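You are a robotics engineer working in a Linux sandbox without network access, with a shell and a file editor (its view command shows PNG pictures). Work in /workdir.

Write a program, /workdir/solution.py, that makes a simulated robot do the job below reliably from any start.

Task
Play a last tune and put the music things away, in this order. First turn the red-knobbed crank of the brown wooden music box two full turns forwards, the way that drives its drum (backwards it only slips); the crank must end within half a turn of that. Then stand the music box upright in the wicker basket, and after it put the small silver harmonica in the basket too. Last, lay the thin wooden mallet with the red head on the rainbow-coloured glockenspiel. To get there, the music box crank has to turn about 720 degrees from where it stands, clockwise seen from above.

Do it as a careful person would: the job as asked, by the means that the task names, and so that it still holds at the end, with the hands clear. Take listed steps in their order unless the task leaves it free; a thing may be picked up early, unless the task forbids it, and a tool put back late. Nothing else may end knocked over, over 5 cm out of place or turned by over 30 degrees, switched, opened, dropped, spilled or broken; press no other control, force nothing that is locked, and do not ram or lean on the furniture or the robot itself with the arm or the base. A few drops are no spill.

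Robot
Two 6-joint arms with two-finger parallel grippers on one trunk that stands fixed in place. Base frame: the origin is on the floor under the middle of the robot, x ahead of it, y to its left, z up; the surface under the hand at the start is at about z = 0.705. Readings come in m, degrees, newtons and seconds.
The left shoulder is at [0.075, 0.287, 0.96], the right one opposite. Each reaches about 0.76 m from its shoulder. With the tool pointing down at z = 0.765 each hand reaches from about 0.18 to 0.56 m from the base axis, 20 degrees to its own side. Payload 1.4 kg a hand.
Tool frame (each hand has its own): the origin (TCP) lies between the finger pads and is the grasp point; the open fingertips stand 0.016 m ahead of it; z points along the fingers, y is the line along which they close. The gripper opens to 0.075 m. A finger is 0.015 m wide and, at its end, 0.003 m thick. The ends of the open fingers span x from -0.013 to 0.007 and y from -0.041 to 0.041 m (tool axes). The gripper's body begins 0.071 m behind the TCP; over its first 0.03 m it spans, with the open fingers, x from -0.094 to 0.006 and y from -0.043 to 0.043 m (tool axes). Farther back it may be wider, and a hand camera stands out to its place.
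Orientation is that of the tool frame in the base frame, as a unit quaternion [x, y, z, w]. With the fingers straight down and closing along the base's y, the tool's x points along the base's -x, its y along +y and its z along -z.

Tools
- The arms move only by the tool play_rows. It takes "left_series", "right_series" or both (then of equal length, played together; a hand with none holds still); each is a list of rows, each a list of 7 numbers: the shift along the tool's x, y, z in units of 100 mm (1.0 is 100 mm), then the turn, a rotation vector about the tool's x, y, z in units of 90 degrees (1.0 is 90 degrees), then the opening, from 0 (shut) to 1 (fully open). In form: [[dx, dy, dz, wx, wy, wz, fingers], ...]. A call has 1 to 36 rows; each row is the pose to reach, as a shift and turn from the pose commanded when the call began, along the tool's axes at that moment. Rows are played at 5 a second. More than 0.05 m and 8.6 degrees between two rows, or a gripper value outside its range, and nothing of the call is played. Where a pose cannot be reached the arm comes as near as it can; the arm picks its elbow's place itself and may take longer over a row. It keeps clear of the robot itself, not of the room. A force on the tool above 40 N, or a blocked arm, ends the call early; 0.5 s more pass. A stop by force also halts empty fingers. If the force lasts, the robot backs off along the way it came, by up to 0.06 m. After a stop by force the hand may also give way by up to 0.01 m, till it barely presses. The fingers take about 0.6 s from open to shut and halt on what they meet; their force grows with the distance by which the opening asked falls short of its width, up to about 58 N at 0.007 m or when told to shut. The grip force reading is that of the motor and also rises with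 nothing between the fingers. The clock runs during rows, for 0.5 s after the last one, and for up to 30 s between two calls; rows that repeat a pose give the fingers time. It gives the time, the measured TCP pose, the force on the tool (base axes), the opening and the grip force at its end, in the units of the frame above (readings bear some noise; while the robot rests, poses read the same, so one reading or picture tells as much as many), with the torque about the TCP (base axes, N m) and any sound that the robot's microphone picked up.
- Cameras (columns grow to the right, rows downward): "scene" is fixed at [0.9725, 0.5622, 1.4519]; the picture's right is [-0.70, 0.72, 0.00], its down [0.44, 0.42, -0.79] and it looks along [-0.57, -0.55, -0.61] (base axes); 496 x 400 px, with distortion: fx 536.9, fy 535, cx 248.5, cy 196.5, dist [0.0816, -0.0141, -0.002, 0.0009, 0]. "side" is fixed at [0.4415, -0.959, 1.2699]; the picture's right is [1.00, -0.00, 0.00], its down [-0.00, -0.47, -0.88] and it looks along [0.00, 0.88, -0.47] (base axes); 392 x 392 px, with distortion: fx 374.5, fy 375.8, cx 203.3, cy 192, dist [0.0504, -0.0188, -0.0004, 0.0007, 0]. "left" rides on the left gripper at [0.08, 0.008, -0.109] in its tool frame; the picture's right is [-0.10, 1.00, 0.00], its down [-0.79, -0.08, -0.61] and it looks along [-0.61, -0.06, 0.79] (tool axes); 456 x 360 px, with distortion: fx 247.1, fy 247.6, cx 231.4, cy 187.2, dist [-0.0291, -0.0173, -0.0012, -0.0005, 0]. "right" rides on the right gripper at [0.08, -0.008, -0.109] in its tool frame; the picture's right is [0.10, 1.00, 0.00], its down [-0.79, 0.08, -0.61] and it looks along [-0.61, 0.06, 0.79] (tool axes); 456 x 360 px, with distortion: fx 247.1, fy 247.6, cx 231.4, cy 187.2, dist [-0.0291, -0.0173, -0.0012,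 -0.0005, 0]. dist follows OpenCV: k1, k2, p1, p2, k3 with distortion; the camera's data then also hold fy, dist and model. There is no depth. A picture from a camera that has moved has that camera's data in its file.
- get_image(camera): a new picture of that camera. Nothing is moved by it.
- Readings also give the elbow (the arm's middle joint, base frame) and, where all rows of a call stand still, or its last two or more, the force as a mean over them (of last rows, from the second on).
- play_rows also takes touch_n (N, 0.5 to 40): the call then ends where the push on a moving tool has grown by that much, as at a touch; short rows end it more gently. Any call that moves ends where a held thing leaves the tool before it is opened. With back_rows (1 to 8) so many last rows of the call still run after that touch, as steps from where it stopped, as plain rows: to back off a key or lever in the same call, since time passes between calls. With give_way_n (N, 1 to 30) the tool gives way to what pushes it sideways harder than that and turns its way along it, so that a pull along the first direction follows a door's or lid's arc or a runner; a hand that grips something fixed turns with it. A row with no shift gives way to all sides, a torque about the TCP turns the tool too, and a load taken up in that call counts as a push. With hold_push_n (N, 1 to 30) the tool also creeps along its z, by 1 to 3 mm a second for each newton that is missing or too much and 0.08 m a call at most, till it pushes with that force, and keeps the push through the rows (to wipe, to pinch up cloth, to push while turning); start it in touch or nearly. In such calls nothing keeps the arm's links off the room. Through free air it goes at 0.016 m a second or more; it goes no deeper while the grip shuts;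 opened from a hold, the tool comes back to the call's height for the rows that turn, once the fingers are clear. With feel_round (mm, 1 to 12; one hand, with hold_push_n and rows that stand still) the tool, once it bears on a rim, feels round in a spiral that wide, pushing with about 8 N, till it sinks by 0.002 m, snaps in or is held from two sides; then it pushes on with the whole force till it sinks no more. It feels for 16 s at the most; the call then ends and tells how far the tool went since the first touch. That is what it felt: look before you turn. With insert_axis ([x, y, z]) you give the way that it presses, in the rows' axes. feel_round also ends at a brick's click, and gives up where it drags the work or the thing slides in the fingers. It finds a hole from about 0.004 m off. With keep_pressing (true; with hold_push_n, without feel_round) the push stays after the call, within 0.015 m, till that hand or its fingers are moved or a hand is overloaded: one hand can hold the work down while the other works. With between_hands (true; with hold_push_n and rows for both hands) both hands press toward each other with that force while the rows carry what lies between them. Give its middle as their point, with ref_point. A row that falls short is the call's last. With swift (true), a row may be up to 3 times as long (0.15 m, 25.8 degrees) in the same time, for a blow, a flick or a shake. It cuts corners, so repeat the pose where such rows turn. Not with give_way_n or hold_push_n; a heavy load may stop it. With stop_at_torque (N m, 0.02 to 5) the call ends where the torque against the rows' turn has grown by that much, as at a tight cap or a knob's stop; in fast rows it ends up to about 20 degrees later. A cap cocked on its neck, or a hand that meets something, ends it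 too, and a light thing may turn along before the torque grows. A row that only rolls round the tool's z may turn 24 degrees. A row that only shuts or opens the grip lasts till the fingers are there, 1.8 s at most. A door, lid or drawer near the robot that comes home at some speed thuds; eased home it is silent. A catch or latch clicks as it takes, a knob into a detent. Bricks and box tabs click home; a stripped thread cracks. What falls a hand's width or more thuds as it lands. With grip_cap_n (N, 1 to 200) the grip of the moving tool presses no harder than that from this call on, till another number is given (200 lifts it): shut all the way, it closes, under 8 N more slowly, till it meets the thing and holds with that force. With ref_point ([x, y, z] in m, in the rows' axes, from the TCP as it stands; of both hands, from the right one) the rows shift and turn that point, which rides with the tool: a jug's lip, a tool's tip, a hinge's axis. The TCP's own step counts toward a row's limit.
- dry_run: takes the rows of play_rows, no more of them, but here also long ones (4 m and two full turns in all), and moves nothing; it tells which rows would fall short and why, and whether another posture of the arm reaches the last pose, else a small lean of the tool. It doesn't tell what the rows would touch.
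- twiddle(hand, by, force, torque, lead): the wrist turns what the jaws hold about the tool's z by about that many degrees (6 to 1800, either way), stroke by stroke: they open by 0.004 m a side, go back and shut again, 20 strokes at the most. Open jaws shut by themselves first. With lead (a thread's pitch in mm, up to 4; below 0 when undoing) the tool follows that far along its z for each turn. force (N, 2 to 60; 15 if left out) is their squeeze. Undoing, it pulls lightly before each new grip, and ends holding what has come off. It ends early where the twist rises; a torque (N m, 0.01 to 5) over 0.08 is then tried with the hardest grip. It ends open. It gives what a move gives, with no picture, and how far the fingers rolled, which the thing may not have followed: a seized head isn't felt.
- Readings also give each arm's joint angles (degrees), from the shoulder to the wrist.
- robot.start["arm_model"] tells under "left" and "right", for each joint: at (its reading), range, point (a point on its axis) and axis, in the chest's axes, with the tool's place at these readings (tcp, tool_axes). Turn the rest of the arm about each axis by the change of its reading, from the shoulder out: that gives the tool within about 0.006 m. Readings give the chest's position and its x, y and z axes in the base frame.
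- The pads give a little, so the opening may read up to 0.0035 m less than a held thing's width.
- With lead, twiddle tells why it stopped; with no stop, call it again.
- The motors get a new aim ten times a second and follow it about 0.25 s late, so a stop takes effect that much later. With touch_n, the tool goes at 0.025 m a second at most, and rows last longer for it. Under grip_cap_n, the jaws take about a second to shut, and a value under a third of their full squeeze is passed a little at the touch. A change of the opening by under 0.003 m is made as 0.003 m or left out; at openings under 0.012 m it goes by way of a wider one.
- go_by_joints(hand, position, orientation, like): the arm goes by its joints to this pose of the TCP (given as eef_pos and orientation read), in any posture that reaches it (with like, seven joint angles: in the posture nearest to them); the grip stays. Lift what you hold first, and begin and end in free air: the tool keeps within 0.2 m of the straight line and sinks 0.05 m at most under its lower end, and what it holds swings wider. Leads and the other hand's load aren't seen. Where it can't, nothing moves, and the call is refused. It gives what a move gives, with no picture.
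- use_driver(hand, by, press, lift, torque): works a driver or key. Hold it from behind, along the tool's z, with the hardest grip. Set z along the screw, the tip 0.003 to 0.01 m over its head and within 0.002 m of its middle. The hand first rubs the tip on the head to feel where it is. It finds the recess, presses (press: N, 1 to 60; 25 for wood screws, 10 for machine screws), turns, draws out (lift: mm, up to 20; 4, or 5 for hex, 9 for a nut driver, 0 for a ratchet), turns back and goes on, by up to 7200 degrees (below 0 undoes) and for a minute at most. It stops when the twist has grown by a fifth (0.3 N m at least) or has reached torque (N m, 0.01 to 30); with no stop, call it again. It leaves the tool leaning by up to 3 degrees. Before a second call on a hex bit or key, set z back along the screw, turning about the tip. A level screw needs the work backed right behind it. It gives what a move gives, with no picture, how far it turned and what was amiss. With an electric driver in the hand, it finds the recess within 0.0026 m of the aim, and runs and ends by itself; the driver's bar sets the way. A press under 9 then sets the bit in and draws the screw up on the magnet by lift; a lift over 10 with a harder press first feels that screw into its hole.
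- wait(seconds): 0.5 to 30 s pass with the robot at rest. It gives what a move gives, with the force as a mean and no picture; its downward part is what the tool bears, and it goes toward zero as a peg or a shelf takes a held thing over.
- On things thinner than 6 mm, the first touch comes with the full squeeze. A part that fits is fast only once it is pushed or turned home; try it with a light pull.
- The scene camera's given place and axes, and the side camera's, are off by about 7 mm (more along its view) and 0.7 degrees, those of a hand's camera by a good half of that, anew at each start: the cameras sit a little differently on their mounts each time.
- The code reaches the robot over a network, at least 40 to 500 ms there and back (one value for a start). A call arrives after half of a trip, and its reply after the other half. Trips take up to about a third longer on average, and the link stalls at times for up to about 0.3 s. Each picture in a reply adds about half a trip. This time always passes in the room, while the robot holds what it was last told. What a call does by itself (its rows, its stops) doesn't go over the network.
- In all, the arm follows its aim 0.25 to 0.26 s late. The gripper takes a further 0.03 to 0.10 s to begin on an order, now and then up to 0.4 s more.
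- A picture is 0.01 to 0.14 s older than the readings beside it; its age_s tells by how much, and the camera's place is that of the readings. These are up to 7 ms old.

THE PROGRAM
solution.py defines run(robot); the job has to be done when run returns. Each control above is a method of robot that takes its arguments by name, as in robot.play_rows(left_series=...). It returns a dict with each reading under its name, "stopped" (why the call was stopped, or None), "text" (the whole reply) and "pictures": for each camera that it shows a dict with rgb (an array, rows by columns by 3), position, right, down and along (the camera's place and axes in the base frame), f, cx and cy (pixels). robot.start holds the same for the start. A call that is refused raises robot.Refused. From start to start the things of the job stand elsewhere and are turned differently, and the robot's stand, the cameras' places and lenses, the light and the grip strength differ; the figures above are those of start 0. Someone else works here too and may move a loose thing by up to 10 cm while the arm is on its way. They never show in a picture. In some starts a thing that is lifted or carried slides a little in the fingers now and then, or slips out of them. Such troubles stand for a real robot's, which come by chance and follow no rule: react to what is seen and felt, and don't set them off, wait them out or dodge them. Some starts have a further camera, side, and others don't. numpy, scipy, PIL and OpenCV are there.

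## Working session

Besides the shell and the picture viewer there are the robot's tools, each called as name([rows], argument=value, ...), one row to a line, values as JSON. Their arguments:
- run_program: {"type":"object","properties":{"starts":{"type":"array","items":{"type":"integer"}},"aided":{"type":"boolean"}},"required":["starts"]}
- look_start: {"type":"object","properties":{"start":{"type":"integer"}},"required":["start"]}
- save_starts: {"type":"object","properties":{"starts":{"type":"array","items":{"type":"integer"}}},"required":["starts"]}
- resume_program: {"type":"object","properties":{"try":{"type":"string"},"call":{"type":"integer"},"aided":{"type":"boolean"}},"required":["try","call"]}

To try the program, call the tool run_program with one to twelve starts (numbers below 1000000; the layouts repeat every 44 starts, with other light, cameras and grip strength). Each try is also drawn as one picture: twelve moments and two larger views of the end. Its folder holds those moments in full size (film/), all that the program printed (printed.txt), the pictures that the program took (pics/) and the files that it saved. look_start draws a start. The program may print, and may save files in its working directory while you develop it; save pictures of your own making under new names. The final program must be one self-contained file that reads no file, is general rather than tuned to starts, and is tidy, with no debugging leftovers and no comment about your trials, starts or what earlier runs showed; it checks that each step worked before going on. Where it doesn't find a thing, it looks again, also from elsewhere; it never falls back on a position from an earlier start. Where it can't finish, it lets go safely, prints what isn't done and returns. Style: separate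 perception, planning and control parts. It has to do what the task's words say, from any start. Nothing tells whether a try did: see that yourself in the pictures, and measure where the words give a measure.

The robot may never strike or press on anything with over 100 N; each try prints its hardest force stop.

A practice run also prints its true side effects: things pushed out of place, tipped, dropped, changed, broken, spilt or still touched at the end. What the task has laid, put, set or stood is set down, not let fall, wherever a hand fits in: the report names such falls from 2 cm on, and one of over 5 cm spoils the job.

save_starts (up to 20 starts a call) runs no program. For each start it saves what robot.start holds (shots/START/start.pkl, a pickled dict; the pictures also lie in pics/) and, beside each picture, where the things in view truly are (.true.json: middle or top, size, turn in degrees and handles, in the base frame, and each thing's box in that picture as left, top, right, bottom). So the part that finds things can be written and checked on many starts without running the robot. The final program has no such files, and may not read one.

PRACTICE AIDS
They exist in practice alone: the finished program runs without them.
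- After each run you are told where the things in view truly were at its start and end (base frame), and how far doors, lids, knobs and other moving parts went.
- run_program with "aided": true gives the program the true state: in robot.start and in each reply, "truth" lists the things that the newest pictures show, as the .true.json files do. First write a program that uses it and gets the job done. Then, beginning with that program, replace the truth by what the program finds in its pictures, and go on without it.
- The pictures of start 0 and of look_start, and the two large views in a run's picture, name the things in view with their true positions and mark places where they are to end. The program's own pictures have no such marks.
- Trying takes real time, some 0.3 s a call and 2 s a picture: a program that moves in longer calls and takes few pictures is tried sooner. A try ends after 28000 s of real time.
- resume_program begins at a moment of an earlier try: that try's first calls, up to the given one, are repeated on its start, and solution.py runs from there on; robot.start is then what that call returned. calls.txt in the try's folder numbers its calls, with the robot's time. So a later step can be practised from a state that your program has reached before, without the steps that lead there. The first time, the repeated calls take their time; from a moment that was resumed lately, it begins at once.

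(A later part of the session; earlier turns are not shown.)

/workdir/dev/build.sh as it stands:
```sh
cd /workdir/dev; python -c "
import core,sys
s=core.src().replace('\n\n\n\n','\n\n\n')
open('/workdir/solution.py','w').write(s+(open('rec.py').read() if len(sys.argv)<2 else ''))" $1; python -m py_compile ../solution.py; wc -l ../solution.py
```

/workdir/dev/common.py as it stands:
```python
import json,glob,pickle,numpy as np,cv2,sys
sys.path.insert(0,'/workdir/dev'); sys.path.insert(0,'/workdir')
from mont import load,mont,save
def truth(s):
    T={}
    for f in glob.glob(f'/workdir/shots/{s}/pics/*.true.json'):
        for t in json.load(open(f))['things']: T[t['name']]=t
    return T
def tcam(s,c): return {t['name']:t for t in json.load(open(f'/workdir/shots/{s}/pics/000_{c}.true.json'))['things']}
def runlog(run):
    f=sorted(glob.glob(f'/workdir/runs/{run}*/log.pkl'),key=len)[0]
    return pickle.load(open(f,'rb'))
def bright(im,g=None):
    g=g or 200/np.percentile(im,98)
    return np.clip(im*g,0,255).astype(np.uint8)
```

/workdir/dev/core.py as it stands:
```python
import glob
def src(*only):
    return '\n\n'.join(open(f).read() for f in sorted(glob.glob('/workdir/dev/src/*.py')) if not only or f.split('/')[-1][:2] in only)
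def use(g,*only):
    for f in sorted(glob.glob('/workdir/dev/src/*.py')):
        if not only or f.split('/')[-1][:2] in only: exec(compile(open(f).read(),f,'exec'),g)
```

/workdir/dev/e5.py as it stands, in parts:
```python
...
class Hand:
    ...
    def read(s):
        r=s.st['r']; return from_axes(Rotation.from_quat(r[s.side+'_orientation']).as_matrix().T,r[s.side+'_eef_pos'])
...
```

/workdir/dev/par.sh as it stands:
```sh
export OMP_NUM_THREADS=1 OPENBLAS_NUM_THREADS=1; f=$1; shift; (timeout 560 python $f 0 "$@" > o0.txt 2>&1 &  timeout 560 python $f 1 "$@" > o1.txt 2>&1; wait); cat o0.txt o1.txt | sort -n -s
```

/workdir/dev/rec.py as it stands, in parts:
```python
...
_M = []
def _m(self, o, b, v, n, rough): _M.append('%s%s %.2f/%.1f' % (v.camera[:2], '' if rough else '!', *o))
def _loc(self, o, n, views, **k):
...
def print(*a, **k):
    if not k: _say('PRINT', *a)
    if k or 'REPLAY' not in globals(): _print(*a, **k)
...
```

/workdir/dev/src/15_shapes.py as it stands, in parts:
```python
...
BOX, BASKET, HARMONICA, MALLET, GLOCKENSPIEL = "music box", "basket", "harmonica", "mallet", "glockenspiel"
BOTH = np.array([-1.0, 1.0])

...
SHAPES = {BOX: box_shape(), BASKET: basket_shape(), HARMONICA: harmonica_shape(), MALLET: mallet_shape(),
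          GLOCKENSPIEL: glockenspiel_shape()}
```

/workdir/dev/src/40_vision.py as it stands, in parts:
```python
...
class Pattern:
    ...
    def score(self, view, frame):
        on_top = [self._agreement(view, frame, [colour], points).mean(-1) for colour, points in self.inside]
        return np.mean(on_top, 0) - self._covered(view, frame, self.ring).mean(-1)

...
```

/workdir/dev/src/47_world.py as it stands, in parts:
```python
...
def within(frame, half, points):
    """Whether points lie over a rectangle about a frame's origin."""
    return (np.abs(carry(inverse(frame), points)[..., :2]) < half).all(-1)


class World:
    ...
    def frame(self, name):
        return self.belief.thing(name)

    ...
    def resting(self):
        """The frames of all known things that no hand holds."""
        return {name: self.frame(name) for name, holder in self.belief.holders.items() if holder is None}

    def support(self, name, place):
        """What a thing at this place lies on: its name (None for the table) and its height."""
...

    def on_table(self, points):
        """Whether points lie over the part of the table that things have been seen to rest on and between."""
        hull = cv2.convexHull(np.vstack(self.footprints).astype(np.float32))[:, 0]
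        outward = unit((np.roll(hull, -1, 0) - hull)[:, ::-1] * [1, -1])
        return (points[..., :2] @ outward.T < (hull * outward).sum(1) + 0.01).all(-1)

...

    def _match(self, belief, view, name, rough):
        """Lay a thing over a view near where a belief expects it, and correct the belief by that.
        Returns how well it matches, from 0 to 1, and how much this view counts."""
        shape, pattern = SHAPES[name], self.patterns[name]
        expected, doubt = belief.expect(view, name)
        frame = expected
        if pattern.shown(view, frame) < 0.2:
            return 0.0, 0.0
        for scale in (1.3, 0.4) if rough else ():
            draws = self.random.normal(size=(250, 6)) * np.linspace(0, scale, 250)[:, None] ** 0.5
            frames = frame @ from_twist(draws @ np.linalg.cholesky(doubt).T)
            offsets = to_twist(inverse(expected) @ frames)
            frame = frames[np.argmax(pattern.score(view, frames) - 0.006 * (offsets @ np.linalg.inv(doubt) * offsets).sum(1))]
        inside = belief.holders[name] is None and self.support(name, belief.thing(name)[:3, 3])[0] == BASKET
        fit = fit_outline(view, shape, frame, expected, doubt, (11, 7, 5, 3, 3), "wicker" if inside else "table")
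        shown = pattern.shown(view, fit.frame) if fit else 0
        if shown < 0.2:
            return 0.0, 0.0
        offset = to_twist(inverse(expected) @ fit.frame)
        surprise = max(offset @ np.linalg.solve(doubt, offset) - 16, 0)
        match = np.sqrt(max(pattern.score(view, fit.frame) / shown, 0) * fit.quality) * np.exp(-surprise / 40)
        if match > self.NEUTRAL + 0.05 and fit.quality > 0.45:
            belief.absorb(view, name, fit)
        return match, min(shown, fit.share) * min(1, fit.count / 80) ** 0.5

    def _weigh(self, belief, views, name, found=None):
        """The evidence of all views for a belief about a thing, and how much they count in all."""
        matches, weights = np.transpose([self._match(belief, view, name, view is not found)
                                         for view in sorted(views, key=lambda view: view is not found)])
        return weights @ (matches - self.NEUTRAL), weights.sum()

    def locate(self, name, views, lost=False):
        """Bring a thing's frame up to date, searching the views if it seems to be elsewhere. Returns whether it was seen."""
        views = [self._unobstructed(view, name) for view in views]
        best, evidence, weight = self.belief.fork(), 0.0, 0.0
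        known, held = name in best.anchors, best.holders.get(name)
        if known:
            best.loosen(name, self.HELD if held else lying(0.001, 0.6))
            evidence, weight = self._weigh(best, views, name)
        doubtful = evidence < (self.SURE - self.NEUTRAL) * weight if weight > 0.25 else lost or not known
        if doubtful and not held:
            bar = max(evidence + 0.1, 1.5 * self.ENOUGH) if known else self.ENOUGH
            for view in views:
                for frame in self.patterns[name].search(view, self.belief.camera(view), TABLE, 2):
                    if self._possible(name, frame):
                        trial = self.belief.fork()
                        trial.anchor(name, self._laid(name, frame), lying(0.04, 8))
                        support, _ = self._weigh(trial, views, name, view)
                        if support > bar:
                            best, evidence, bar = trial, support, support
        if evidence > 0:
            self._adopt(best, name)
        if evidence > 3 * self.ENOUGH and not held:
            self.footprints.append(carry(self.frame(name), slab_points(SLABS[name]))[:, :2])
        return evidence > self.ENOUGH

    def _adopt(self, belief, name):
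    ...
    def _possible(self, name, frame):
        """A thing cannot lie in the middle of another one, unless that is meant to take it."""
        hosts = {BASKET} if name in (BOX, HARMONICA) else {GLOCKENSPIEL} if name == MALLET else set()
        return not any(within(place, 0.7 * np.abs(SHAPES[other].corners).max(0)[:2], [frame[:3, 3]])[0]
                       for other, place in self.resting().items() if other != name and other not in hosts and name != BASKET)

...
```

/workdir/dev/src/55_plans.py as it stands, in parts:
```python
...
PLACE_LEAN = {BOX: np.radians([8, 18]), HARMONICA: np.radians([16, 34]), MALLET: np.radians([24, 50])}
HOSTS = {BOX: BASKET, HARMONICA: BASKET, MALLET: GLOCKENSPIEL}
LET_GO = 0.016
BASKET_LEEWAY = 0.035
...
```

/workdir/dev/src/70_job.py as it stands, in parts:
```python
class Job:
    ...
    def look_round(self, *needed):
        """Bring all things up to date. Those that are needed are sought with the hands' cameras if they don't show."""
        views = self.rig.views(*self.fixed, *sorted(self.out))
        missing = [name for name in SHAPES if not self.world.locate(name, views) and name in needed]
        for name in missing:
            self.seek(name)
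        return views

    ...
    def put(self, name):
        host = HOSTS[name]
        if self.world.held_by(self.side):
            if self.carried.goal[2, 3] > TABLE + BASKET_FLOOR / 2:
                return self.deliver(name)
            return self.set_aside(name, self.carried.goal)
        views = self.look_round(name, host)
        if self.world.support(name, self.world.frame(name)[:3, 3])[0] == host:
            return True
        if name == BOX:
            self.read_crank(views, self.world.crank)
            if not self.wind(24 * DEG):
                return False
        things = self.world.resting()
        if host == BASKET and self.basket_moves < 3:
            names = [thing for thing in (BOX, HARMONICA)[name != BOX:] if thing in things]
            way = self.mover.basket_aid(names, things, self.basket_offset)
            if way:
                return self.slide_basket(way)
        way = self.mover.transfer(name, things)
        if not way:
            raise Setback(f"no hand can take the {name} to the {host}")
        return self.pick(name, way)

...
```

View /workdir/v/a.png

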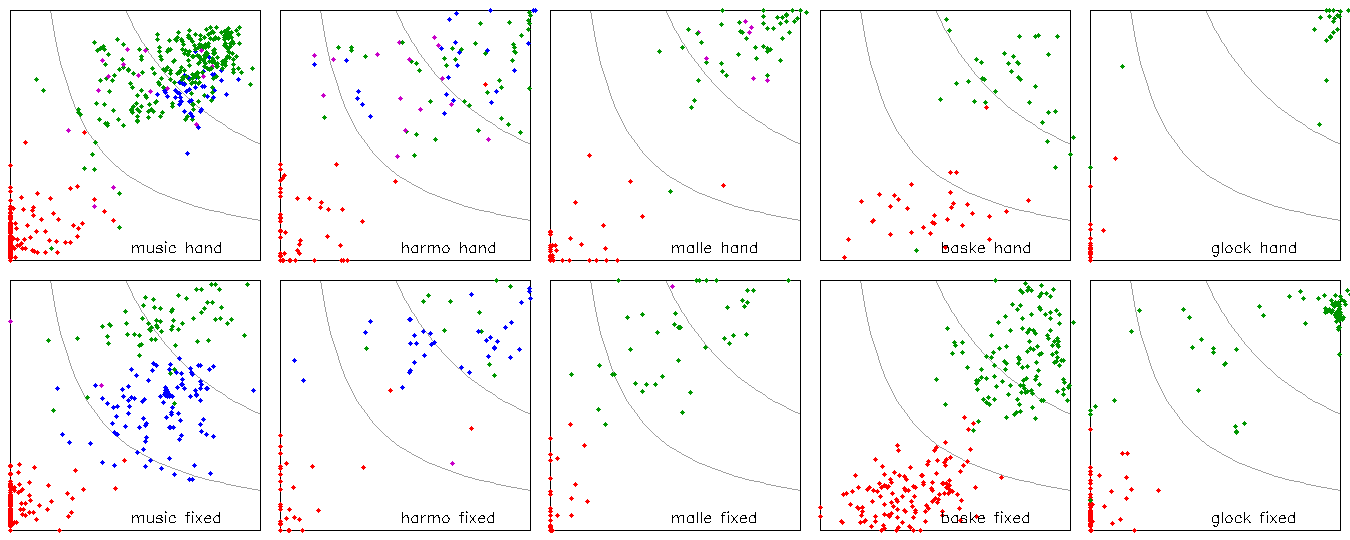

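```bash
cd /workdir/dev; python - <<'E'
p='src/47_world.py';s=open(p).read()
s=s.replace('''        match = np.sqrt(max(pattern.score(view, fit.frame) / shown, 0) * fit.quality) * np.exp(-surprise / 40)
''','''        score = max(pattern.score(view, fit.frame) / shown, 0)
        match = np.sqrt(score * fit.quality) if fresh else 0.3 * score + 0.7 * fit.quality
        match *= np.exp(-surprise / 40)
''').replace("def _match(self, belief, view, name, rough):","def _match(self, belief, view, name, fresh):").replace("for scale in (1.3, 0.4) if rough else ():","for scale in () if fresh else (1.3, 0.4):").replace("name, view is not found)\n","name, view is found)\n")
s=s.replace('''        Returns how well it matches, from 0 to 1, and how much this view counts."""''','''        Returns how well it matches, from 0 to 1, and how much this view counts. A fresh find has to
        match by both its colours and its outline; elsewhere the outline counts most."""''')
open(p,'w').write(s)
p='rec.py';s=open(p).read()
s=s.replace("'' if rough else '!'","'!' if rough else ''");open(p,'w').write(s)
p='src/70_job.py';s=open(p).read()
s=s.replace('''        views = self.look_round(name, host)
        if self.world.support(name, self.world.frame(name)[:3, 3])[0] == host:
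            return True
''','''        try:
            views = self.look_round(host, name)
        except Unfinished as reason:
            if not self.world.on_host(name):
                raise
            print(f"The {name} was set down in its place, but that could not be confirmed ({reason}).")
        if self.world.on_host(name):
            return True
''')
open(p,'w').write(s)
p='src/47_world.py';s=open(p).read()
s=s.replace('''    def on_table(self, points):''','''    def on_host(self, name):
        return name in self.resting() and self.support(name, self.frame(name)[:3, 3])[0] == HOSTS[name]

    def on_table(self, points):''')
s=s.replace('''        hosts = {BASKET} if name in (BOX, HARMONICA) else {GLOCKENSPIEL} if name == MALLET else set()
        return not any(within(place, 0.7 * np.abs(SHAPES[other].corners).max(0)[:2], [frame[:3, 3]])[0]
                       for other, place in self.resting().items() if other != name and other not in hosts and name != BASKET)''','''        return name == BASKET or not any(within(place, 0.7 * np.abs(SHAPES[other].corners).max(0)[:2], [frame[:3, 3]])[0]
                                         for other, place in self.resting().items() if other not in (name, HOSTS.get(name)))''')
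open(p,'w').write(s)
p='src/55_plans.py';s=open(p).read()
s=s.replace("HOSTS = {BOX: BASKET, HARMONICA: BASKET, MALLET: GLOCKENSPIEL}\n","");open(p,'w').write(s)
p='src/15_shapes.py';s=open(p).read()
s=s.replace("BOTH = np.array","HOSTS = {BOX: BASKET, HARMONICA: BASKET, MALLET: GLOCKENSPIEL}\nBOTH = np.array");open(p,'w').write(s)
E
grep -n "fresh\|rough" src/47_world.py; python vw.py 014_start23 harm 126:left 134:left; cat w1.py | head -20; bash par.sh w1.py | cut -c1-120 | tail -70 | awk '{printf "%s | ", $0} END {print ""}' | cut -c1-3000
```

```text
134:    def _match(self, belief, view, name, fresh):
136:        Returns how well it matches, from 0 to 1, and how much this view counts. A fresh find has to
143:        for scale in () if fresh else (1.3, 0.4):
156:        match = np.sqrt(score * fit.quality) if fresh else 0.3 * score + 0.7 * fit.quality
126:left False ['left 0.51/1.0', 'scene 0.00/0.0', 'side 0.00/0.0'] [0.722 0.335 0.713]
134:left False ['left 0.53/0.8', 'scene 0.00/0.0', 'side 0.00/0.0'] [0.722 0.335 0.713]
from common import *
import core,time; core.use(globals(),'00','10','15','17','20','40','45','47')
np.set_printoptions(precision=1,suppress=True,linewidth=200)
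TN={BOX:'music box',BASKET:'wicker basket',HARMONICA:'harmonica',MALLET:'glockenspiel mallet',GLOCKENSPIEL:'toy glockenspiel'}
def tframe(t): return level(*t['centre'][:2],.705,t['yaw']*DEG)
def err(W,n,T):
    if n not in W.belief.anchors: return '%s ---'%n[:4]
    E=W.frame(n);O=tframe(T[TN[n]]);dy=yaw_of(E)-yaw_of(O);dy=wrap(2*dy)/2 if n in(BASKET,HARMONICA) else wrap(dy)
    d=np.hypot(*(E-O)[:2,3])
    return '%s %3.0f %4.0f%s'%(n[:4],d*1000,dy/DEG,'!!' if d>.05 or abs(dy)>15*DEG else '')
if __name__=='__main__':
  for s in range(int(sys.argv[1]),60,2):
    t0=time.time();d=load(s);T=truth(s);W=World(d);V=[W.develop(c,p) for c,p in d['pictures'].items()];o=[]
    for n in (BASKET,GLOCKENSPIEL,BOX,HARMONICA,MALLET): o.append(W.locate(n,V))
    c=BOX in W.belief.anchors and W.read_crank(V,0.)
    print(s,*[err(W,n,T)+('' if k else '?') for n,k in zip((BASKET,GLOCKENSPIEL,BOX,HARMONICA,MALLET),o)],'crank',c and round(W.crank/DEG),'%.0fs'%(time.time()-t0),sep=' | ',flush=True)
0 | bask   9   -0 | gloc   3   -0 | musi   5   -0 | harm  10   -1 | mall   4   -0 | crank | 1 | 9s | 1 | bask   7    0 | gloc   6   -0 | musi   6    1 | harm   6   -1 | mall   6    0 | crank | -2 | 8s | 2 | bask   7   -0 | gloc   4   -0 | musi   6   -0 | harm  10    0 | mall   2   -0 | crank | 3 | 8s | 3 | bask   7   -1 | gloc   7   -1 | musi   7   -0 | harm  13   -1 | mall   8   -1 | crank | 1 | 8s | 4 | bask  12   -0 | gloc   8   -0 | musi   9   -1 | harm  12    0 | mall   9   -1 | crank | 2 | 9s | 5 | bask   8   -0 | gloc   3   -0 | musi   5   -1 | harm  12   -1 | mall   3    0 | crank | -4 | 9s | 6 | bask  14    0 | gloc  23    0 | musi  20    0 | harm  17    1 | mall  21   -0 | crank | 10 | 9s | 7 | bask   2    1 | gloc   3   -1 | musi   2   -1 | harm   3   -2 | mall   3   -0 | crank | 0 | 8s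 | 8 | bask  11   -0 | gloc   9   -0 | musi   9    0 | harm  10    1 | mall   8   -0 | crank | 4 | 9s | 9 | bask  14   -3 | gloc  14   -1 | musi  18   -1 | harm  22    0 | mall  18   -0 | crank | 6 | 8s | 10 | bask   7   -1 | gloc   9   -0 | musi  10   -1 | harm  14   -1 | mall   7   -1 | crank | 3 | 10s | 11 | bask   3   -0 | gloc   5   -0 | musi   6    0 | harm   7   -1 | mall   6   -1 | crank | 1 | 8s | 12 | bask   1   -1 | gloc   5   -0 | musi   5   -0 | harm   6   -1 | mall   7    1 | crank | 1 | 9s | 13 | bask  10    0 | gloc   7    0 | musi   8    1 | harm   9    0 | mall   8    0 | crank | 0 | 9s | 14 | bask   9    0 | gloc   2   -0 | musi   2   -0 | harm   1   -0 | mall   4   -1 | crank | 5 | 8s | 15 | bask   4   -1 | gloc   3   -1 | musi   1   -2 | harm   4   -1 | mall ---? | crank | -3 | 9s | 16 | bask  12   -1 | gloc  14   -1 | musi  14   -1 | harm  11   -1 | mall  16    0 | crank | 1 | 8s | 17 | bask   5    0 | gloc   3    1 | musi   3    1 | harm   3    1 | mall   3    0 | crank | -1 | 9s | 18 | bask  17    0 | gloc   7   -0 | musi   7   -0 | harm   7    1 | mall   8    0 | crank | -2 | 9s | 19 | bask   8   -1 | gloc   7   -0 | musi   8   -0 | harm   7   -1 | mall   7   -0 | crank | -2 | 8s | 20 | bask   2    1 | gloc   1    0 | musi   3    0 | harm   4    0 | mall   3    0 | crank | -2 | 8s | 21 | bask   7   -1 | gloc   6   -0 | musi   6   -0 | harm   2    1 | mall   5   -0 | crank | 1 | 9s | 22 | bask   3   -0 | gloc   6    0 | musi   3   -1 | harm   4    0 | mall   2   -1 | crank | 0 | 8s | 23 | bask  32    2 | gloc   1    0 | musi   7   -1 | harm   4   -0 | mall   3    0 | crank | 4 | 8s | 24 | bask   6   -0 | gloc   6    0 | musi   7   -0 | harm   8    1 | mall   7   -1 | crank | 1 | 8s | 25 | bask   3    0 | gloc   3    0 | musi   5   -0 | harm  10    0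 | mall   3   -0 | crank | 1 | 8s | 26 | bask   8    0 | gloc   7   -0 | musi   5   -0 | harm   6   -1 | mall   8   -0 | crank | -4 | 8s | 27 | bask   6    1 | gloc   2    0 | musi   3    0 | harm   5    1 | mall   2    1 | crank | 2 | 7s | 28 | bask   5   -0 | gloc   1   -1 | musi   2   -0 | harm   5   -1 | mall   1   -1 | crank | 1 | 7s | 29 | bask   6    0 | gloc   5   -0 | musi   5 
```

```bash
cd /workdir/dev; cat o0.txt o1.txt | grep -E '!!|\?|False' | cut -c1-120; python - <<'E'
p='src/47_world.py';s=open(p).read()
s=s.replace("        return evidence > self.ENOUGH\n","        return evidence > self.ENOUGH / 2\n")
open(p,'w').write(s)
E
bash build.sh
```

```text
15 | bask   4   -1 | gloc   3   -1 | musi   1   -2 | harm   4   -1 | mall ---? | crank | -3 | 9s
39 | bask   2   -0 | gloc   4    1 | musi   2    1 | harm   2   -1 | mall ---? | crank | -3 | 9s
1891 ../solution.py
```

run_program(starts=[29,31,32,33,34,35,36,38,39,41,42,43], aided=true)

```text
start 29: the program ran to its end; ended at 265 s after 135 calls; force stops 0; side effects: none; picture: runs/015_start29/film.png
truly, at the start (base frame, m): music box crank middle [0.364, 0.065, 0.812], turned to -0.0 degrees (shut 0.0, open 360.0); music box middle [0.389, 0.011, 0.744], turned 104.0 degrees; basket top [0.606, 0.326, 0.713], turned 163.0 degrees; harmonica middle [0.245, 0.319, 0.715], turned 85.0 degrees; wicker basket middle [0.606, 0.326, 0.77], turned 163.0 degrees; glockenspiel mallet middle [0.297, -0.151, 0.713], turned -89.0 degrees; toy glockenspiel middle [0.456, -0.218, 0.718], turned -105.0 degrees; green hexagon block middle [0.608, -0.243, 0.724], turned -39.0 degrees; yellow triangle block middle [0.635, -0.187, 0.724], turned -56.0 degrees; blue cylinder block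 middle [0.608, -0.137, 0.724], turned -73.0 degrees; music box drum middle [0.38, 0.001, 0.769], turned to 0.0 degrees (shut 0.0, open 360.0); red cube block middle [0.63, -0.084, 0.721], turned -90.0 degrees; blue stacking ring middle [0.585, -0.014, 0.714], turned -90.0 degrees; shape sorter lid middle [0.763, -0.159, 0.794], turned to -0.0 degrees (shut 0.0, open 115.0); shape sorter box middle [0.765, -0.159, 0.747], turned -90.0 degrees; sponge middle [0.535, -0.685, 0.721]
truly, at the end (base frame, m): music box crank middle [0.524, 0.289, 0.82], turned to 718.3 degrees (shut 0.0, open 360.0); music box middle [0.529, 0.349, 0.752], turned -106.0 degrees; basket top [0.606, 0.326, 0.713], turned 163.0 degrees; harmonica middle [0.639, 0.35, 0.723], turned -108.0 degrees; wicker basket middle [0.606, 0.326, 0.77], turned 163.0 degrees; glockenspiel mallet middle [0.449, -0.235, 0.738], turned 75.0 degrees; toy glockenspiel middle [0.456, -0.218, 0.718], turned -105.0 degrees; sponge middle [0.535, -0.685, 0.721]
truly, parts that move: music box crank turns from 0 (shut) to 360 (open) degrees: -0 at the start, -0 to 718.3 on the way, 718.3 at the end; music box drum turns from 0 (shut) to 360 (open) degrees: 0 at the start, 0 to 39.9 on the way, 39.9 at the end; shape sorter lid turns from 0 (shut) to 115 (open) degrees: -0 at the start, -0 to -0 on the way, -0 at the end; left birch drawer slides from 0 (shut) to 304 (open) mm: 0 at the start, 0 to 0 on the way, 0 at the end
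Trying again: the harmonica is not where it was.

start 31: the program ran to its end; ended at 218 s after 127 calls; force stops 0; side effects: none; picture: runs/015_start31/film.png
truly, at the start (base frame, m): music box crank middle [0.336, -0.132, 0.812], turned to -0.0 degrees (shut 0.0, open 360.0); music box middle [0.393, -0.114, 0.744], turned -173.0 degrees; basket top [0.644, 0.147, 0.713], turned 25.0 degrees; harmonica middle [0.277, 0.023, 0.715], turned 86.0 degrees; wicker basket middle [0.644, 0.147, 0.77], turned 25.0 degrees; glockenspiel mallet middle [0.349, -0.39, 0.713], turned 73.0 degrees; toy glockenspiel middle [0.507, -0.404, 0.718], turned 87.0 degrees; music box drum middle [0.401, -0.124, 0.769], turned to 0.0 degrees (shut 0.0, open 360.0)
truly, at the end (base frame, m): music box crank middle [0.54, 0.072, 0.82], turned to 720.8 degrees (shut 0.0, open 360.0); music box middle [0.589, 0.106, 0.752], turned -156.0 degrees; basket top [0.644, 0.147, 0.713], turned 25.0 degrees; harmonica middle [0.709, 0.18, 0.723], turned 177.0 degrees; wicker basket middle [0.644, 0.147, 0.77], turned 25.0 degrees; glockenspiel mallet middle [0.507, -0.42, 0.738], turned 87.0 degrees; toy glockenspiel middle [0.507, -0.404, 0.718], turned 87.0 degrees
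truly, parts that move: music box crank turns from 0 (shut) to 360 (open) degrees: -0 at the start, -0 to 721.2 on the way, 720.8 at the end; music box drum turns from 0 (shut) to 360 (open) degrees: 0 at the start, 0 to 40.3 on the way, 40.3 at the end; middle birch drawer slides from 0 (shut) to 304 (open) mm: 0 at the start, 0 to 0 on the way, 0 at the end; left birch drawer slides from 0 (shut) to 304 (open) mm: 0 at the start, 0 to 0 on the way, 0 at the end; shape sorter lid turns from 0 (shut) to 115 (open) degrees: -0 at the start, -0 to -0 on the way, -0 at the end

start 32: the program ran to its end; ended at 299 s after 174 calls; force stops 0; side effects: none; picture: runs/015_start32/film.png
truly, at the start (base frame, m): music box crank middle [0.424, -0.041, 0.812], turned to -0.0 degrees (shut 0.0, open 360.0); music box middle [0.402, 0.014, 0.744], turned -79.0 degrees; basket top [0.669, 0.223, 0.713], turned 68.0 degrees; harmonica middle [0.301, 0.171, 0.715], turned -74.0 degrees; wicker basket middle [0.669, 0.223, 0.77], turned 68.0 degrees; glockenspiel mallet middle [0.34, -0.381, 0.713], turned 107.0 degrees; toy glockenspiel middle [0.511, -0.321, 0.718], turned 79.0 degrees; music box drum middle [0.411, 0.023, 0.769], turned to 0.0 degrees (shut 0.0, open 360.0)
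truly, at the end (base frame, m): music box crank middle [0.704, 0.141, 0.82], turned to 710.6 degrees (shut 0.0, open 360.0); music box middle [0.644, 0.148, 0.752], turned -23.0 degrees; basket top [0.672, 0.222, 0.713], turned 67.0 degrees; harmonica middle [0.671, 0.285, 0.723], turned 67.0 degrees; wicker basket middle [0.672, 0.222, 0.77], turned 67.0 degrees; glockenspiel mallet middle [0.506, -0.339, 0.738], turned 80.0 degrees; toy glockenspiel middle [0.512, -0.321, 0.718], turned 79.0 degrees
truly, parts that move: music box crank turns from 0 (shut) to 360 (open) degrees: -0 at the start, -0 to 711.8 on the way, 710.6 at the end; music box drum turns from 0 (shut) to 360 (open) degrees: 0 at the start, 0 to 39.5 on the way, 39.5 at the end; left birch drawer slides from 0 (shut) to 304 (open) mm: 0 at the start, 0 to 0 on the way, 0 at the end; middle birch drawer slides from 0 (shut) to 304 (open) mm: 0 at the start, 0 to 0 on the way, 0 at the end; top grey drawer slides from 0 (shut) to 296 (open) mm: 0 at the start, 0 to 0 on the way, 0 at the end; shape sorter lid turns from 0 (shut) to 115 (open) degrees: -0 at the start, -0 to -0 on the way, -0 at the end

start 33: the program ran to its end; ended at 270 s after 137 calls; force stops 0; side effects: none; picture: runs/015_start33/film.png
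truly, at the start (base frame, m): music box crank middle [0.307, -0.082, 0.812], turned to -0.0 degrees (shut 0.0, open 360.0); music box middle [0.366, -0.074, 0.744], turned 177.0 degrees; basket top [0.656, 0.273, 0.713], turned -66.0 degrees; harmonica middle [0.343, 0.141, 0.715], turned 13.0 degrees; wicker basket middle [0.656, 0.273, 0.77], turned -66.0 degrees; glockenspiel mallet middle [0.351, -0.359, 0.713], turned -104.0 degrees; toy glockenspiel middle [0.51, -0.274, 0.718], turned -90.0 degrees; music box drum middle [0.372, -0.085, 0.769], turned to 0.0 degrees (shut 0.0, open 360.0)
truly, at the end (base frame, m): music box crank middle [0.565, 0.321, 0.82], turned to 716.0 degrees (shut 0.0, open 360.0); music box middle [0.614, 0.356, 0.752], turned -157.0 degrees; basket top [0.656, 0.273, 0.713], turned -66.0 degrees; harmonica middle [0.684, 0.204, 0.723], turned 100.0 degrees; wicker basket middle [0.656, 0.273, 0.77], turned -66.0 degrees; glockenspiel mallet middle [0.508, -0.259, 0.738], turned -90.0 degrees; toy glockenspiel middle [0.51, -0.274, 0.718], turned -90.0 degrees
truly, parts that move: music box crank turns from 0 (shut) to 360 (open) degrees: -0 at the start, -0 to 718.4 on the way, 716 at the end; music box drum turns from 0 (shut) to 360 (open) degrees: 0 at the start, 0 to 40 on the way, 40 at the end; middle birch drawer slides from 0 (shut) to 304 (open) mm: 0 at the start, 0 to 0 on the way, 0 at the end; left birch drawer slides from 0 (shut) to 304 (open) mm: 0 at the start, 0 to 0 on the way, 0 at the end; top grey drawer slides from 0 (shut) to 296 (open) mm: 0 at the start, 0 to 0 on the way, 0 at the end; right birch drawer slides from 0 (shut) to 304 (open) mm: 0 at the start, 0 to 0 on the way, 0 at the end; shape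 sorter lid turns from 0 (shut) to 115 (open) degrees: -0 at the start, -0 to -0 on the way, -0 at the end
Trying again: the left arm was stopped in row 6 (left hand): the held thing left the tool; the commanded pose is now the measured one.
Trying again: the music box left the fingers.

start 34: the program ran to its end; ended at 329 s after 187 calls; force stops 0; side effects: none; picture: runs/015_start34/film.png
truly, at the start (base frame, m): music box crank middle [0.432, -0.028, 0.812], turned to -0.0 degrees (shut 0.0, open 360.0); music box middle [0.482, 0.005, 0.744], turned -158.0 degrees; basket top [0.667, 0.305, 0.713], turned 73.0 degrees; harmonica middle [0.355, 0.292, 0.715], turned -105.0 degrees; wicker basket middle [0.667, 0.305, 0.77], turned 73.0 degrees; glockenspiel mallet middle [0.454, -0.327, 0.713], turned -59.0 degrees; toy glockenspiel middle [0.599, -0.24, 0.718], turned -90.0 degrees; music box drum middle [0.493, -0.003, 0.769], turned to 0.0 degrees (shut 0.0, open 360.0)
truly, at the end (base frame, m): music box crank middle [0.624, 0.387, 0.82], turned to 718.3 degrees (shut 0.0, open 360.0); music box middle [0.683, 0.385, 0.752], turned 167.0 degrees; basket top [0.673, 0.312, 0.713], turned 76.0 degrees; harmonica middle [0.316, 0.278, 0.719], turned -96.0 degrees; wicker basket middle [0.673, 0.312, 0.77], turned 76.0 degrees; glockenspiel mallet middle [0.454, -0.327, 0.713], turned -59.0 degrees; toy glockenspiel middle [0.599, -0.24, 0.718], turned -90.0 degrees
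truly, parts that move: music box crank turns from 0 (shut) to 360 (open) degrees: -0 at the start, -0 to 718.7 on the way, 718.3 at the end; music box drum turns from 0 (shut) to 360 (open) degrees: 0 at the start, 0 to 39.9 on the way, 39.9 at the end; left birch drawer slides from 0 (shut) to 304 (open) mm: 0 at the start, 0 to 0 on the way, 0 at the end; middle birch drawer slides from 0 (shut) to 304 (open) mm: 0 at the start, 0 to 0 on the way, 0 at the end; top grey drawer slides from 0 (shut) to 296 (open) mm: 0 at the start, 0 to 0 on the way, 0 at the end; shape sorter lid turns from 0 (shut) to 115 (open) degrees: -0 at the start, -0 to -0 on the way, -0 at the end; small spray bottle trigger turns from 0 (shut) to 20 (open) degrees: -0 at the start, -0 to -0 on the way, -0 at the end
Trying again: the music box is not where it was.
Trying again: the left arm was stopped in row 6 (left hand): the held thing left the tool; the commanded pose is now the measured one.
Trying again: the harmonica left the fingers.
Not done: putting the harmonica in the basket (the harmonica was not found).
Not done: laying the mallet on the glockenspiel (it has to wait for putting the harmonica in the basket).

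start 35: the program ran to its end; ended at 332 s after 136 calls; force stops 0; side effects: none; picture: runs/015_start35/film.png
truly, at the start (base frame, m): music box crank middle [0.303, -0.014, 0.812], turned to -0.0 degrees (shut 0.0, open 360.0); music box middle [0.359, -0.035, 0.744], turned 148.0 degrees; basket top [0.639, 0.305, 0.713], turned 126.0 degrees; harmonica middle [0.305, 0.202, 0.715], turned 72.0 degrees; wicker basket middle [0.639, 0.305, 0.77], turned 126.0 degrees; glockenspiel mallet middle [0.367, -0.283, 0.713], turned 117.0 degrees; toy glockenspiel middle [0.524, -0.254, 0.718], turned 94.0 degrees; music box drum middle [0.359, -0.048, 0.769], turned to 0.0 degrees (shut 0.0, open 360.0)
truly, at the end (base frame, m): music box crank middle [0.569, 0.403, 0.82], turned to 718.3 degrees (shut 0.0, open 360.0); music box middle [0.613, 0.362, 0.752], turned 126.0 degrees; basket top [0.639, 0.305, 0.713], turned 126.0 degrees; harmonica middle [0.683, 0.244, 0.723], turned -24.0 degrees; wicker basket middle [0.639, 0.305, 0.77], turned 126.0 degrees; glockenspiel mallet middle [0.526, -0.272, 0.738], turned 94.0 degrees; toy glockenspiel middle [0.527, -0.254, 0.718], turned 93.0 degrees
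truly, parts that move: music box crank turns from 0 (shut) to 360 (open) degrees: -0 at the start, -0 to 718.3 on the way, 718.3 at the end; music box drum turns from 0 (shut) to 360 (open) degrees: 0 at the start, 0 to 40 on the way, 40 at the end; left birch drawer slides from 0 (shut) to 304 (open) mm: 0 at the start, 0 to 0 on the way, 0 at the end; middle birch drawer slides from 0 (shut) to 304 (open) mm: 0 at the start, 0 to 0 on the way, 0 at the end; shape sorter lid turns from 0 (shut) to 115 (open) degrees: -0 at the start, -0 to -0 on the way, -0 at the end
Trying again: the harmonica is not where it was.

start 36: the program ran to its end; ended at 447 s after 275 calls; force stops 0; side effects: none; picture: runs/015_start36/film.png
truly, at the start (base frame, m): music box crank middle [0.437, -0.301, 0.812], turned to -0.0 degrees (shut 0.0, open 360.0); music box middle [0.489, -0.272, 0.744], turned -162.0 degrees; basket top [0.566, 0.197, 0.713], turned 177.0 degrees; harmonica middle [0.393, -0.116, 0.715], turned 19.0 degrees; wicker basket middle [0.566, 0.197, 0.77], turned 177.0 degrees; glockenspiel mallet middle [0.319, -0.415, 0.713], turned 118.0 degrees; toy glockenspiel middle [0.473, -0.47, 0.718], turned -82.0 degrees; music box drum middle [0.499, -0.28, 0.769], turned to 0.0 degrees (shut 0.0, open 360.0)
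truly, at the end (base frame, m): music box crank middle [0.474, 0.269, 0.82], turned to 716.3 degrees (shut 0.0, open 360.0); music box middle [0.484, 0.21, 0.752], turned 88.0 degrees; basket top [0.566, 0.197, 0.713], turned 177.0 degrees; harmonica middle [0.4, -0.13, 0.719], turned 19.0 degrees; wicker basket middle [0.566, 0.197, 0.77], turned 177.0 degrees; glockenspiel mallet middle [0.319, -0.415, 0.713], turned 118.0 degrees; toy glockenspiel middle [0.473, -0.47, 0.718], turned -82.0 degrees
truly, parts that move: music box crank turns from 0 (shut) to 360 (open) degrees: -0 at the start, -0 to 721.3 on the way, 716.3 at the end; music box drum turns from 0 (shut) to 360 (open) degrees: 0 at the start, 0 to 40.1 on the way, 40.1 at the end; middle birch drawer slides from 0 (shut) to 304 (open) mm: 0 at the start, 0 to 0 on the way, 0 at the end; shape sorter lid turns from 0 (shut) to 115 (open) degrees: -0 at the start, -0 to -0 on the way, -0 at the end; left birch drawer slides from 0 (shut) to 304 (open) mm: 0 at the start, 0 to 0 on the way, 0 at the end; top grey drawer slides from 0 (shut) to 296 (open) mm: 0 at the start, 0 to 0 on the way, 0 at the end
Trying again: the left arm was stopped in row 7 (left hand): the held thing left the tool; the commanded pose is now the measured one.
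Trying again: the harmonica left the fingers.
Trying again: the harmonica did not show.
Trying again: the harmonica did not show.
Trying again: the harmonica did not show.
Trying again: the harmonica did not show.
Not done: putting the harmonica in the basket (the harmonica was not found).
Not done: laying the mallet on the glockenspiel (it has to wait for putting the harmonica in the basket).

start 38: the program ran to its end; ended at 351 s after 202 calls; force stops 0; side effects: none; picture: runs/015_start38/film.png
truly, at the start (base frame, m): music box crank middle [0.411, -0.014, 0.812], turned to -0.0 degrees (shut 0.0, open 360.0); music box middle [0.466, -0.037, 0.744], turned 147.0 degrees; basket top [0.693, 0.257, 0.713], turned -104.0 degrees; harmonica middle [0.335, 0.083, 0.715], turned -106.0 degrees; wicker basket middle [0.693, 0.257, 0.77], turned -104.0 degrees; glockenspiel mallet middle [0.413, -0.432, 0.713], turned 9.0 degrees; toy glockenspiel middle [0.606, -0.34, 0.718], turned -90.0 degrees; music box drum middle [0.466, -0.05, 0.769], turned to 0.0 degrees (shut 0.0, open 360.0)
truly, at the end (base frame, m): music box crank middle [0.61, 0.181, 0.82], turned to 709.9 degrees (shut 0.0, open 360.0); music box middle [0.67, 0.182, 0.752], turned 165.0 degrees; basket top [0.696, 0.253, 0.713], turned -105.0 degrees; harmonica middle [0.741, 0.31, 0.727], turned 121.0 degrees; wicker basket middle [0.696, 0.253, 0.77], turned -105.0 degrees; glockenspiel mallet middle [0.606, -0.355, 0.738], turned 90.0 degrees; toy glockenspiel middle [0.606, -0.34, 0.718], turned -90.0 degrees
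truly, parts that move: music box crank turns from 0 (shut) to 360 (open) degrees: -0 at the start, -0 to 711.2 on the way, 709.9 at the end; music box drum turns from 0 (shut) to 360 (open) degrees: 0 at the start, 0 to 39.5 on the way, 39.5 at the end; left birch drawer slides from 0 (shut) to 304 (open) mm: 0 at the start, 0 to 0 on the way, 0 at the end; middle birch drawer slides from 0 (shut) to 304 (open) mm: 0 at the start, 0 to 0 on the way, 0 at the end; top grey drawer slides from 0 (shut) to 296 (open) mm: 0 at the start, 0 to 0 on the way, 0 at the end; shape sorter lid turns from 0 (shut) to 115 (open) degrees: -0 at the start, -0 to -0 on the way, -0 at the end
Trying again: the left arm was stopped in row 12 (left hand): the held thing left the tool; the commanded pose is now the measured one.
Trying again: the harmonica left the fingers.
The harmonica was set down in its place, but that could not be confirmed (the harmonica was not found).

start 39: the program ran to its end; ended at 263 s after 131 calls; force stops 0; side effects: none; picture: runs/015_start39/film.png
truly, at the start (base frame, m): music box crank middle [0.508, 0.219, 0.812], turned to -0.0 degrees (shut 0.0, open 360.0); music box middle [0.455, 0.193, 0.744], turned 15.0 degrees; basket top [0.5, 0.415, 0.713], turned 0.0 degrees; harmonica middle [0.285, 0.227, 0.715], turned 39.0 degrees; wicker basket middle [0.5, 0.415, 0.77], turned 0.0 degrees; glockenspiel mallet middle [0.29, -0.208, 0.713], turned 118.0 degrees; toy glockenspiel middle [0.45, -0.071, 0.718], turned 82.0 degrees; green hexagon block middle [0.608, -0.184, 0.724], turned -39.0 degrees; music box drum middle [0.445, 0.202, 0.769], turned to 0.0 degrees (shut 0.0, open 360.0); yellow triangle block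 middle [0.635, -0.128, 0.724], turned -56.0 degrees; blue cylinder block middle [0.608, -0.078, 0.724], turned -73.0 degrees; red cube block middle [0.63, -0.025, 0.721], turned -90.0 degrees; shape sorter lid middle [0.763, -0.1, 0.794], turned to -0.0 degrees (shut 0.0, open 115.0); blue stacking ring middle [0.585, 0.045, 0.714], turned -90.0 degrees; shape sorter box middle [0.765, -0.1, 0.747], turned -90.0 degrees
truly, at the end (base frame, m): music box crank middle [0.407, 0.473, 0.82], turned to 717.7 degrees (shut 0.0, open 360.0); music box middle [0.419, 0.415, 0.752], turned 90.0 degrees; basket top [0.5, 0.415, 0.713], turned 0.0 degrees; harmonica middle [0.547, 0.387, 0.723], turned -177.0 degrees; wicker basket middle [0.5, 0.415, 0.77], turned 0.0 degrees; glockenspiel mallet middle [0.453, -0.052, 0.738], turned -98.0 degrees; toy glockenspiel middle [0.451, -0.071, 0.718], turned 82.0 degrees; music box drum middle [0.408, 0.408, 0.777], turned to 40.0 degrees (shut 0.0, open 360.0)
truly, parts that move: music box crank turns from 0 (shut) to 360 (open) degrees: -0 at the start, -0 to 718 on the way, 717.7 at the end; music box drum turns from 0 (shut) to 360 (open) degrees: 0 at the start, 0 to 40 on the way, 40 at the end; shape sorter lid turns from 0 (shut) to 115 (open) degrees: -0 at the start, -0 to -0 on the way, -0 at the end; left birch drawer slides from 0 (shut) to 304 (open) mm: 0 at the start, 0 to 0 on the way, 0 at the end; top grey drawer slides from 0 (shut) to 296 (open) mm: 0 at the start, 0 to 0 on the way, 0 at the end; middle grey drawer slides from 0 (shut) to 296 (open) mm: 0 at the start, 0 to 0 on the way, 0 at the end; middle birch drawer slides from 0 (shut) to 304 (open) mm: 0 at the start, 0 to 0 on the way, 0 at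 the end

start 41: the program ran to its end; ended at 268 s after 146 calls; force stops 0; side effects: none; picture: runs/015_start41/film.png
truly, at the start (base frame, m): music box crank middle [0.493, -0.306, 0.812], turned to -0.0 degrees (shut 0.0, open 360.0); music box middle [0.478, -0.248, 0.744], turned -86.0 degrees; basket top [0.616, 0.067, 0.713], turned 173.0 degrees; harmonica middle [0.344, 0.157, 0.715], turned -8.0 degrees; wicker basket middle [0.616, 0.067, 0.77], turned 173.0 degrees; glockenspiel mallet middle [0.328, -0.417, 0.713], turned 50.0 degrees; toy glockenspiel middle [0.518, -0.477, 0.718], turned -105.0 degrees; music box drum middle [0.488, -0.24, 0.769], turned to 0.0 degrees (shut 0.0, open 360.0); middle birch drawer middle [0.431, -0.328, 0.591], slid to 0.0 (shut 0.0, open 0.304)
truly, at the end (base frame, m): music box crank middle [0.492, 0.038, 0.82], turned to 714.8 degrees (shut 0.0, open 360.0); music box middle [0.551, 0.045, 0.752], turned 173.0 degrees; basket top [0.616, 0.067, 0.713], turned 173.0 degrees; harmonica middle [0.672, 0.083, 0.723], turned -19.0 degrees; wicker basket middle [0.616, 0.067, 0.77], turned 173.0 degrees; glockenspiel mallet middle [0.513, -0.494, 0.738], turned 74.0 degrees; toy glockenspiel middle [0.518, -0.477, 0.718], turned -105.0 degrees
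truly, parts that move: music box crank turns from 0 (shut) to 360 (open) degrees: -0 at the start, -0 to 723.6 on the way, 714.8 at the end; music box drum turns from 0 (shut) to 360 (open) degrees: 0 at the start, 0 to 40.2 on the way, 40.2 at the end; middle birch drawer slides from 0 (shut) to 304 (open) mm: 0 at the start, 0 to 0 on the way, 0 at the end; shape sorter lid turns from 0 (shut) to 115 (open) degrees: -0 at the start, -0 to -0 on the way, -0 at the end; left birch drawer slides from 0 (shut) to 304 (open) mm: 0 at the start, 0 to 0 on the way, 0 at the end; top grey drawer slides from 0 (shut) to 296 (open) mm: 0 at the start, 0 to 0 on the way, 0 at the end

start 42: the program ran to its end; ended at 276 s after 118 calls; force stops 0; side effects: none; picture: runs/015_start42/film.png
truly, at the start (base frame, m): music box crank middle [0.482, 0.005, 0.812], turned to -0.0 degrees (shut 0.0, open 360.0); music box middle [0.43, 0.033, 0.744], turned -39.0 degrees; basket top [0.666, 0.332, 0.713], turned 11.0 degrees; harmonica middle [0.289, 0.208, 0.715], turned -79.0 degrees; wicker basket middle [0.666, 0.332, 0.77], turned 11.0 degrees; glockenspiel mallet middle [0.383, -0.176, 0.713], turned 73.0 degrees; toy glockenspiel middle [0.524, -0.182, 0.718], turned -80.0 degrees; music box drum middle [0.431, 0.046, 0.769], turned to 0.0 degrees (shut 0.0, open 360.0)
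truly, at the end (base frame, m): music box crank middle [0.549, 0.371, 0.82], turned to 721.1 degrees (shut 0.0, open 360.0); music box middle [0.571, 0.316, 0.752], turned 102.0 degrees; basket top [0.666, 0.332, 0.713], turned 11.0 degrees; harmonica middle [0.678, 0.334, 0.723], turned 60.0 degrees; wicker basket middle [0.666, 0.332, 0.77], turned 11.0 degrees; glockenspiel mallet middle [0.527, -0.199, 0.738], turned 100.0 degrees; toy glockenspiel middle [0.525, -0.182, 0.718], turned -81.0 degrees
truly, parts that move: music box crank turns from 0 (shut) to 360 (open) degrees: -0 at the start, -0 to 722.2 on the way, 721.1 at the end; music box drum turns from 0 (shut) to 360 (open) degrees: 0 at the start, 0 to 40.1 on the way, 40.1 at the end; left birch drawer slides from 0 (shut) to 304 (open) mm: 0 at the start, 0 to 0 on the way, 0 at the end; shape sorter lid turns from 0 (shut) to 115 (open) degrees: -0 at the start, -0 to -0 on the way, -0 at the end

start 43: the program ran to its end; ended at 352 s after 194 calls; force stops 0; side effects: none; picture: runs/015_start43/film.png
truly, at the start (base frame, m): music box crank middle [0.578, -0.012, 0.812], turned to -0.0 degrees (shut 0.0, open 360.0); music box middle [0.589, -0.07, 0.744], turned 90.0 degrees; basket top [0.739, 0.312, 0.713], turned -151.0 degrees; harmonica middle [0.424, 0.121, 0.715], turned 164.0 degrees; wicker basket middle [0.739, 0.312, 0.77], turned -151.0 degrees; glockenspiel mallet middle [0.433, -0.246, 0.713], turned -69.0 degrees; toy glockenspiel middle [0.609, -0.29, 0.718], turned -90.0 degrees; music box drum middle [0.578, -0.077, 0.769], turned to 0.0 degrees (shut 0.0, open 360.0)
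truly, at the end (base frame, m): music box crank middle [0.781, 0.361, 0.82], turned to 729.3 degrees (shut 0.0, open 360.0); music box middle [0.733, 0.328, 0.752], turned 29.0 degrees; harmonica middle [0.643, 0.231, 0.723], turned -75.0 degrees; wicker basket middle [0.72, 0.304, 0.77], turned -151.0 degrees; glockenspiel mallet middle [0.608, -0.275, 0.738], turned -91.0 degrees; toy glockenspiel middle [0.609, -0.29, 0.718], turned -90.0 degrees
truly, parts that move: music box crank turns from 0 (shut) to 360 (open) degrees: -0 at the start, -0 to 729.3 on the way, 729.3 at the end; music box drum turns from 0 (shut) to 360 (open) degrees: 0 at the start, 0 to 40.6 on the way, 40.6 at the end; left birch drawer slides from 0 (shut) to 304 (open) mm: 0 at the start, 0 to 0 on the way, 0 at the end; middle birch drawer slides from 0 (shut) to 304 (open) mm: 0 at the start, 0 to 0 on the way, 0 at the end; top grey drawer slides from 0 (shut) to 296 (open) mm: 0 at the start, 0 to 0 on the way, 0 at the end; shape sorter lid turns from 0 (shut) to 115 (open) degrees: -0 at the start, -0 to -0 on the way, -0 at the end
Trying again: the harmonica is not where it was.
```

```bash
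cd /workdir; ls runs | tail -3; for s in 34 36 38; do echo == $s; grep -n -A7 "left the tool" runs/015_start$s/trace.txt | grep -E "harmo|follow" | cut -c1-150; done; cd dev; (python replay.py 015_start34 015_start38 & python replay.py 015_start36; wait)
```

```text
015_start41
015_start42
015_start43
== 34
156-119 PRINT Trying again: the harmonica left the fingers.
158-121 follow l to (0.356 0.278 0.887 -105) lean 0 el 114 off [0, 0, -1] F [1, 1, -2] w 0.0160 
161-124 locate harmo UNSEEN (0.361 0.296 0.705 75) sc 0.00/0.0 si 0.30/0.5 le 0.34/1.0 +18 true (0.316 0.278 -96) 
== 36
141-100 PRINT Trying again: the harmonica left the fingers.
143-102 follow l to (0.407 -0.106 0.888 18) lean 5 el 37 off [-1, 2, -14] F [3, -1, -1] w 0.0158 
146-105 locate harmo UNSEEN (0.390 -0.113 0.705 -162) sc 0.37/0.7 si 0.49/0.8 le 0.37/1.0 +18 true (0.400 -0.130 19) 
== 38
141-104 PRINT Trying again: the harmonica left the fingers.
143-106 follow l to (0.610 0.308 0.889 -90) lean 13 el 36 off [0, 0, 1] F [14, 0, 1] w 0.0161 
146-109 locate harmo UNSEEN (0.612 0.333 0.713 91) sc 0.00/0.0 si 0.00/0.0 le 0.21/1.0 +18 true (0.630 0.335 123) 
015_start36 132 274
015_start34 101 186
015_start38 120 201
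```

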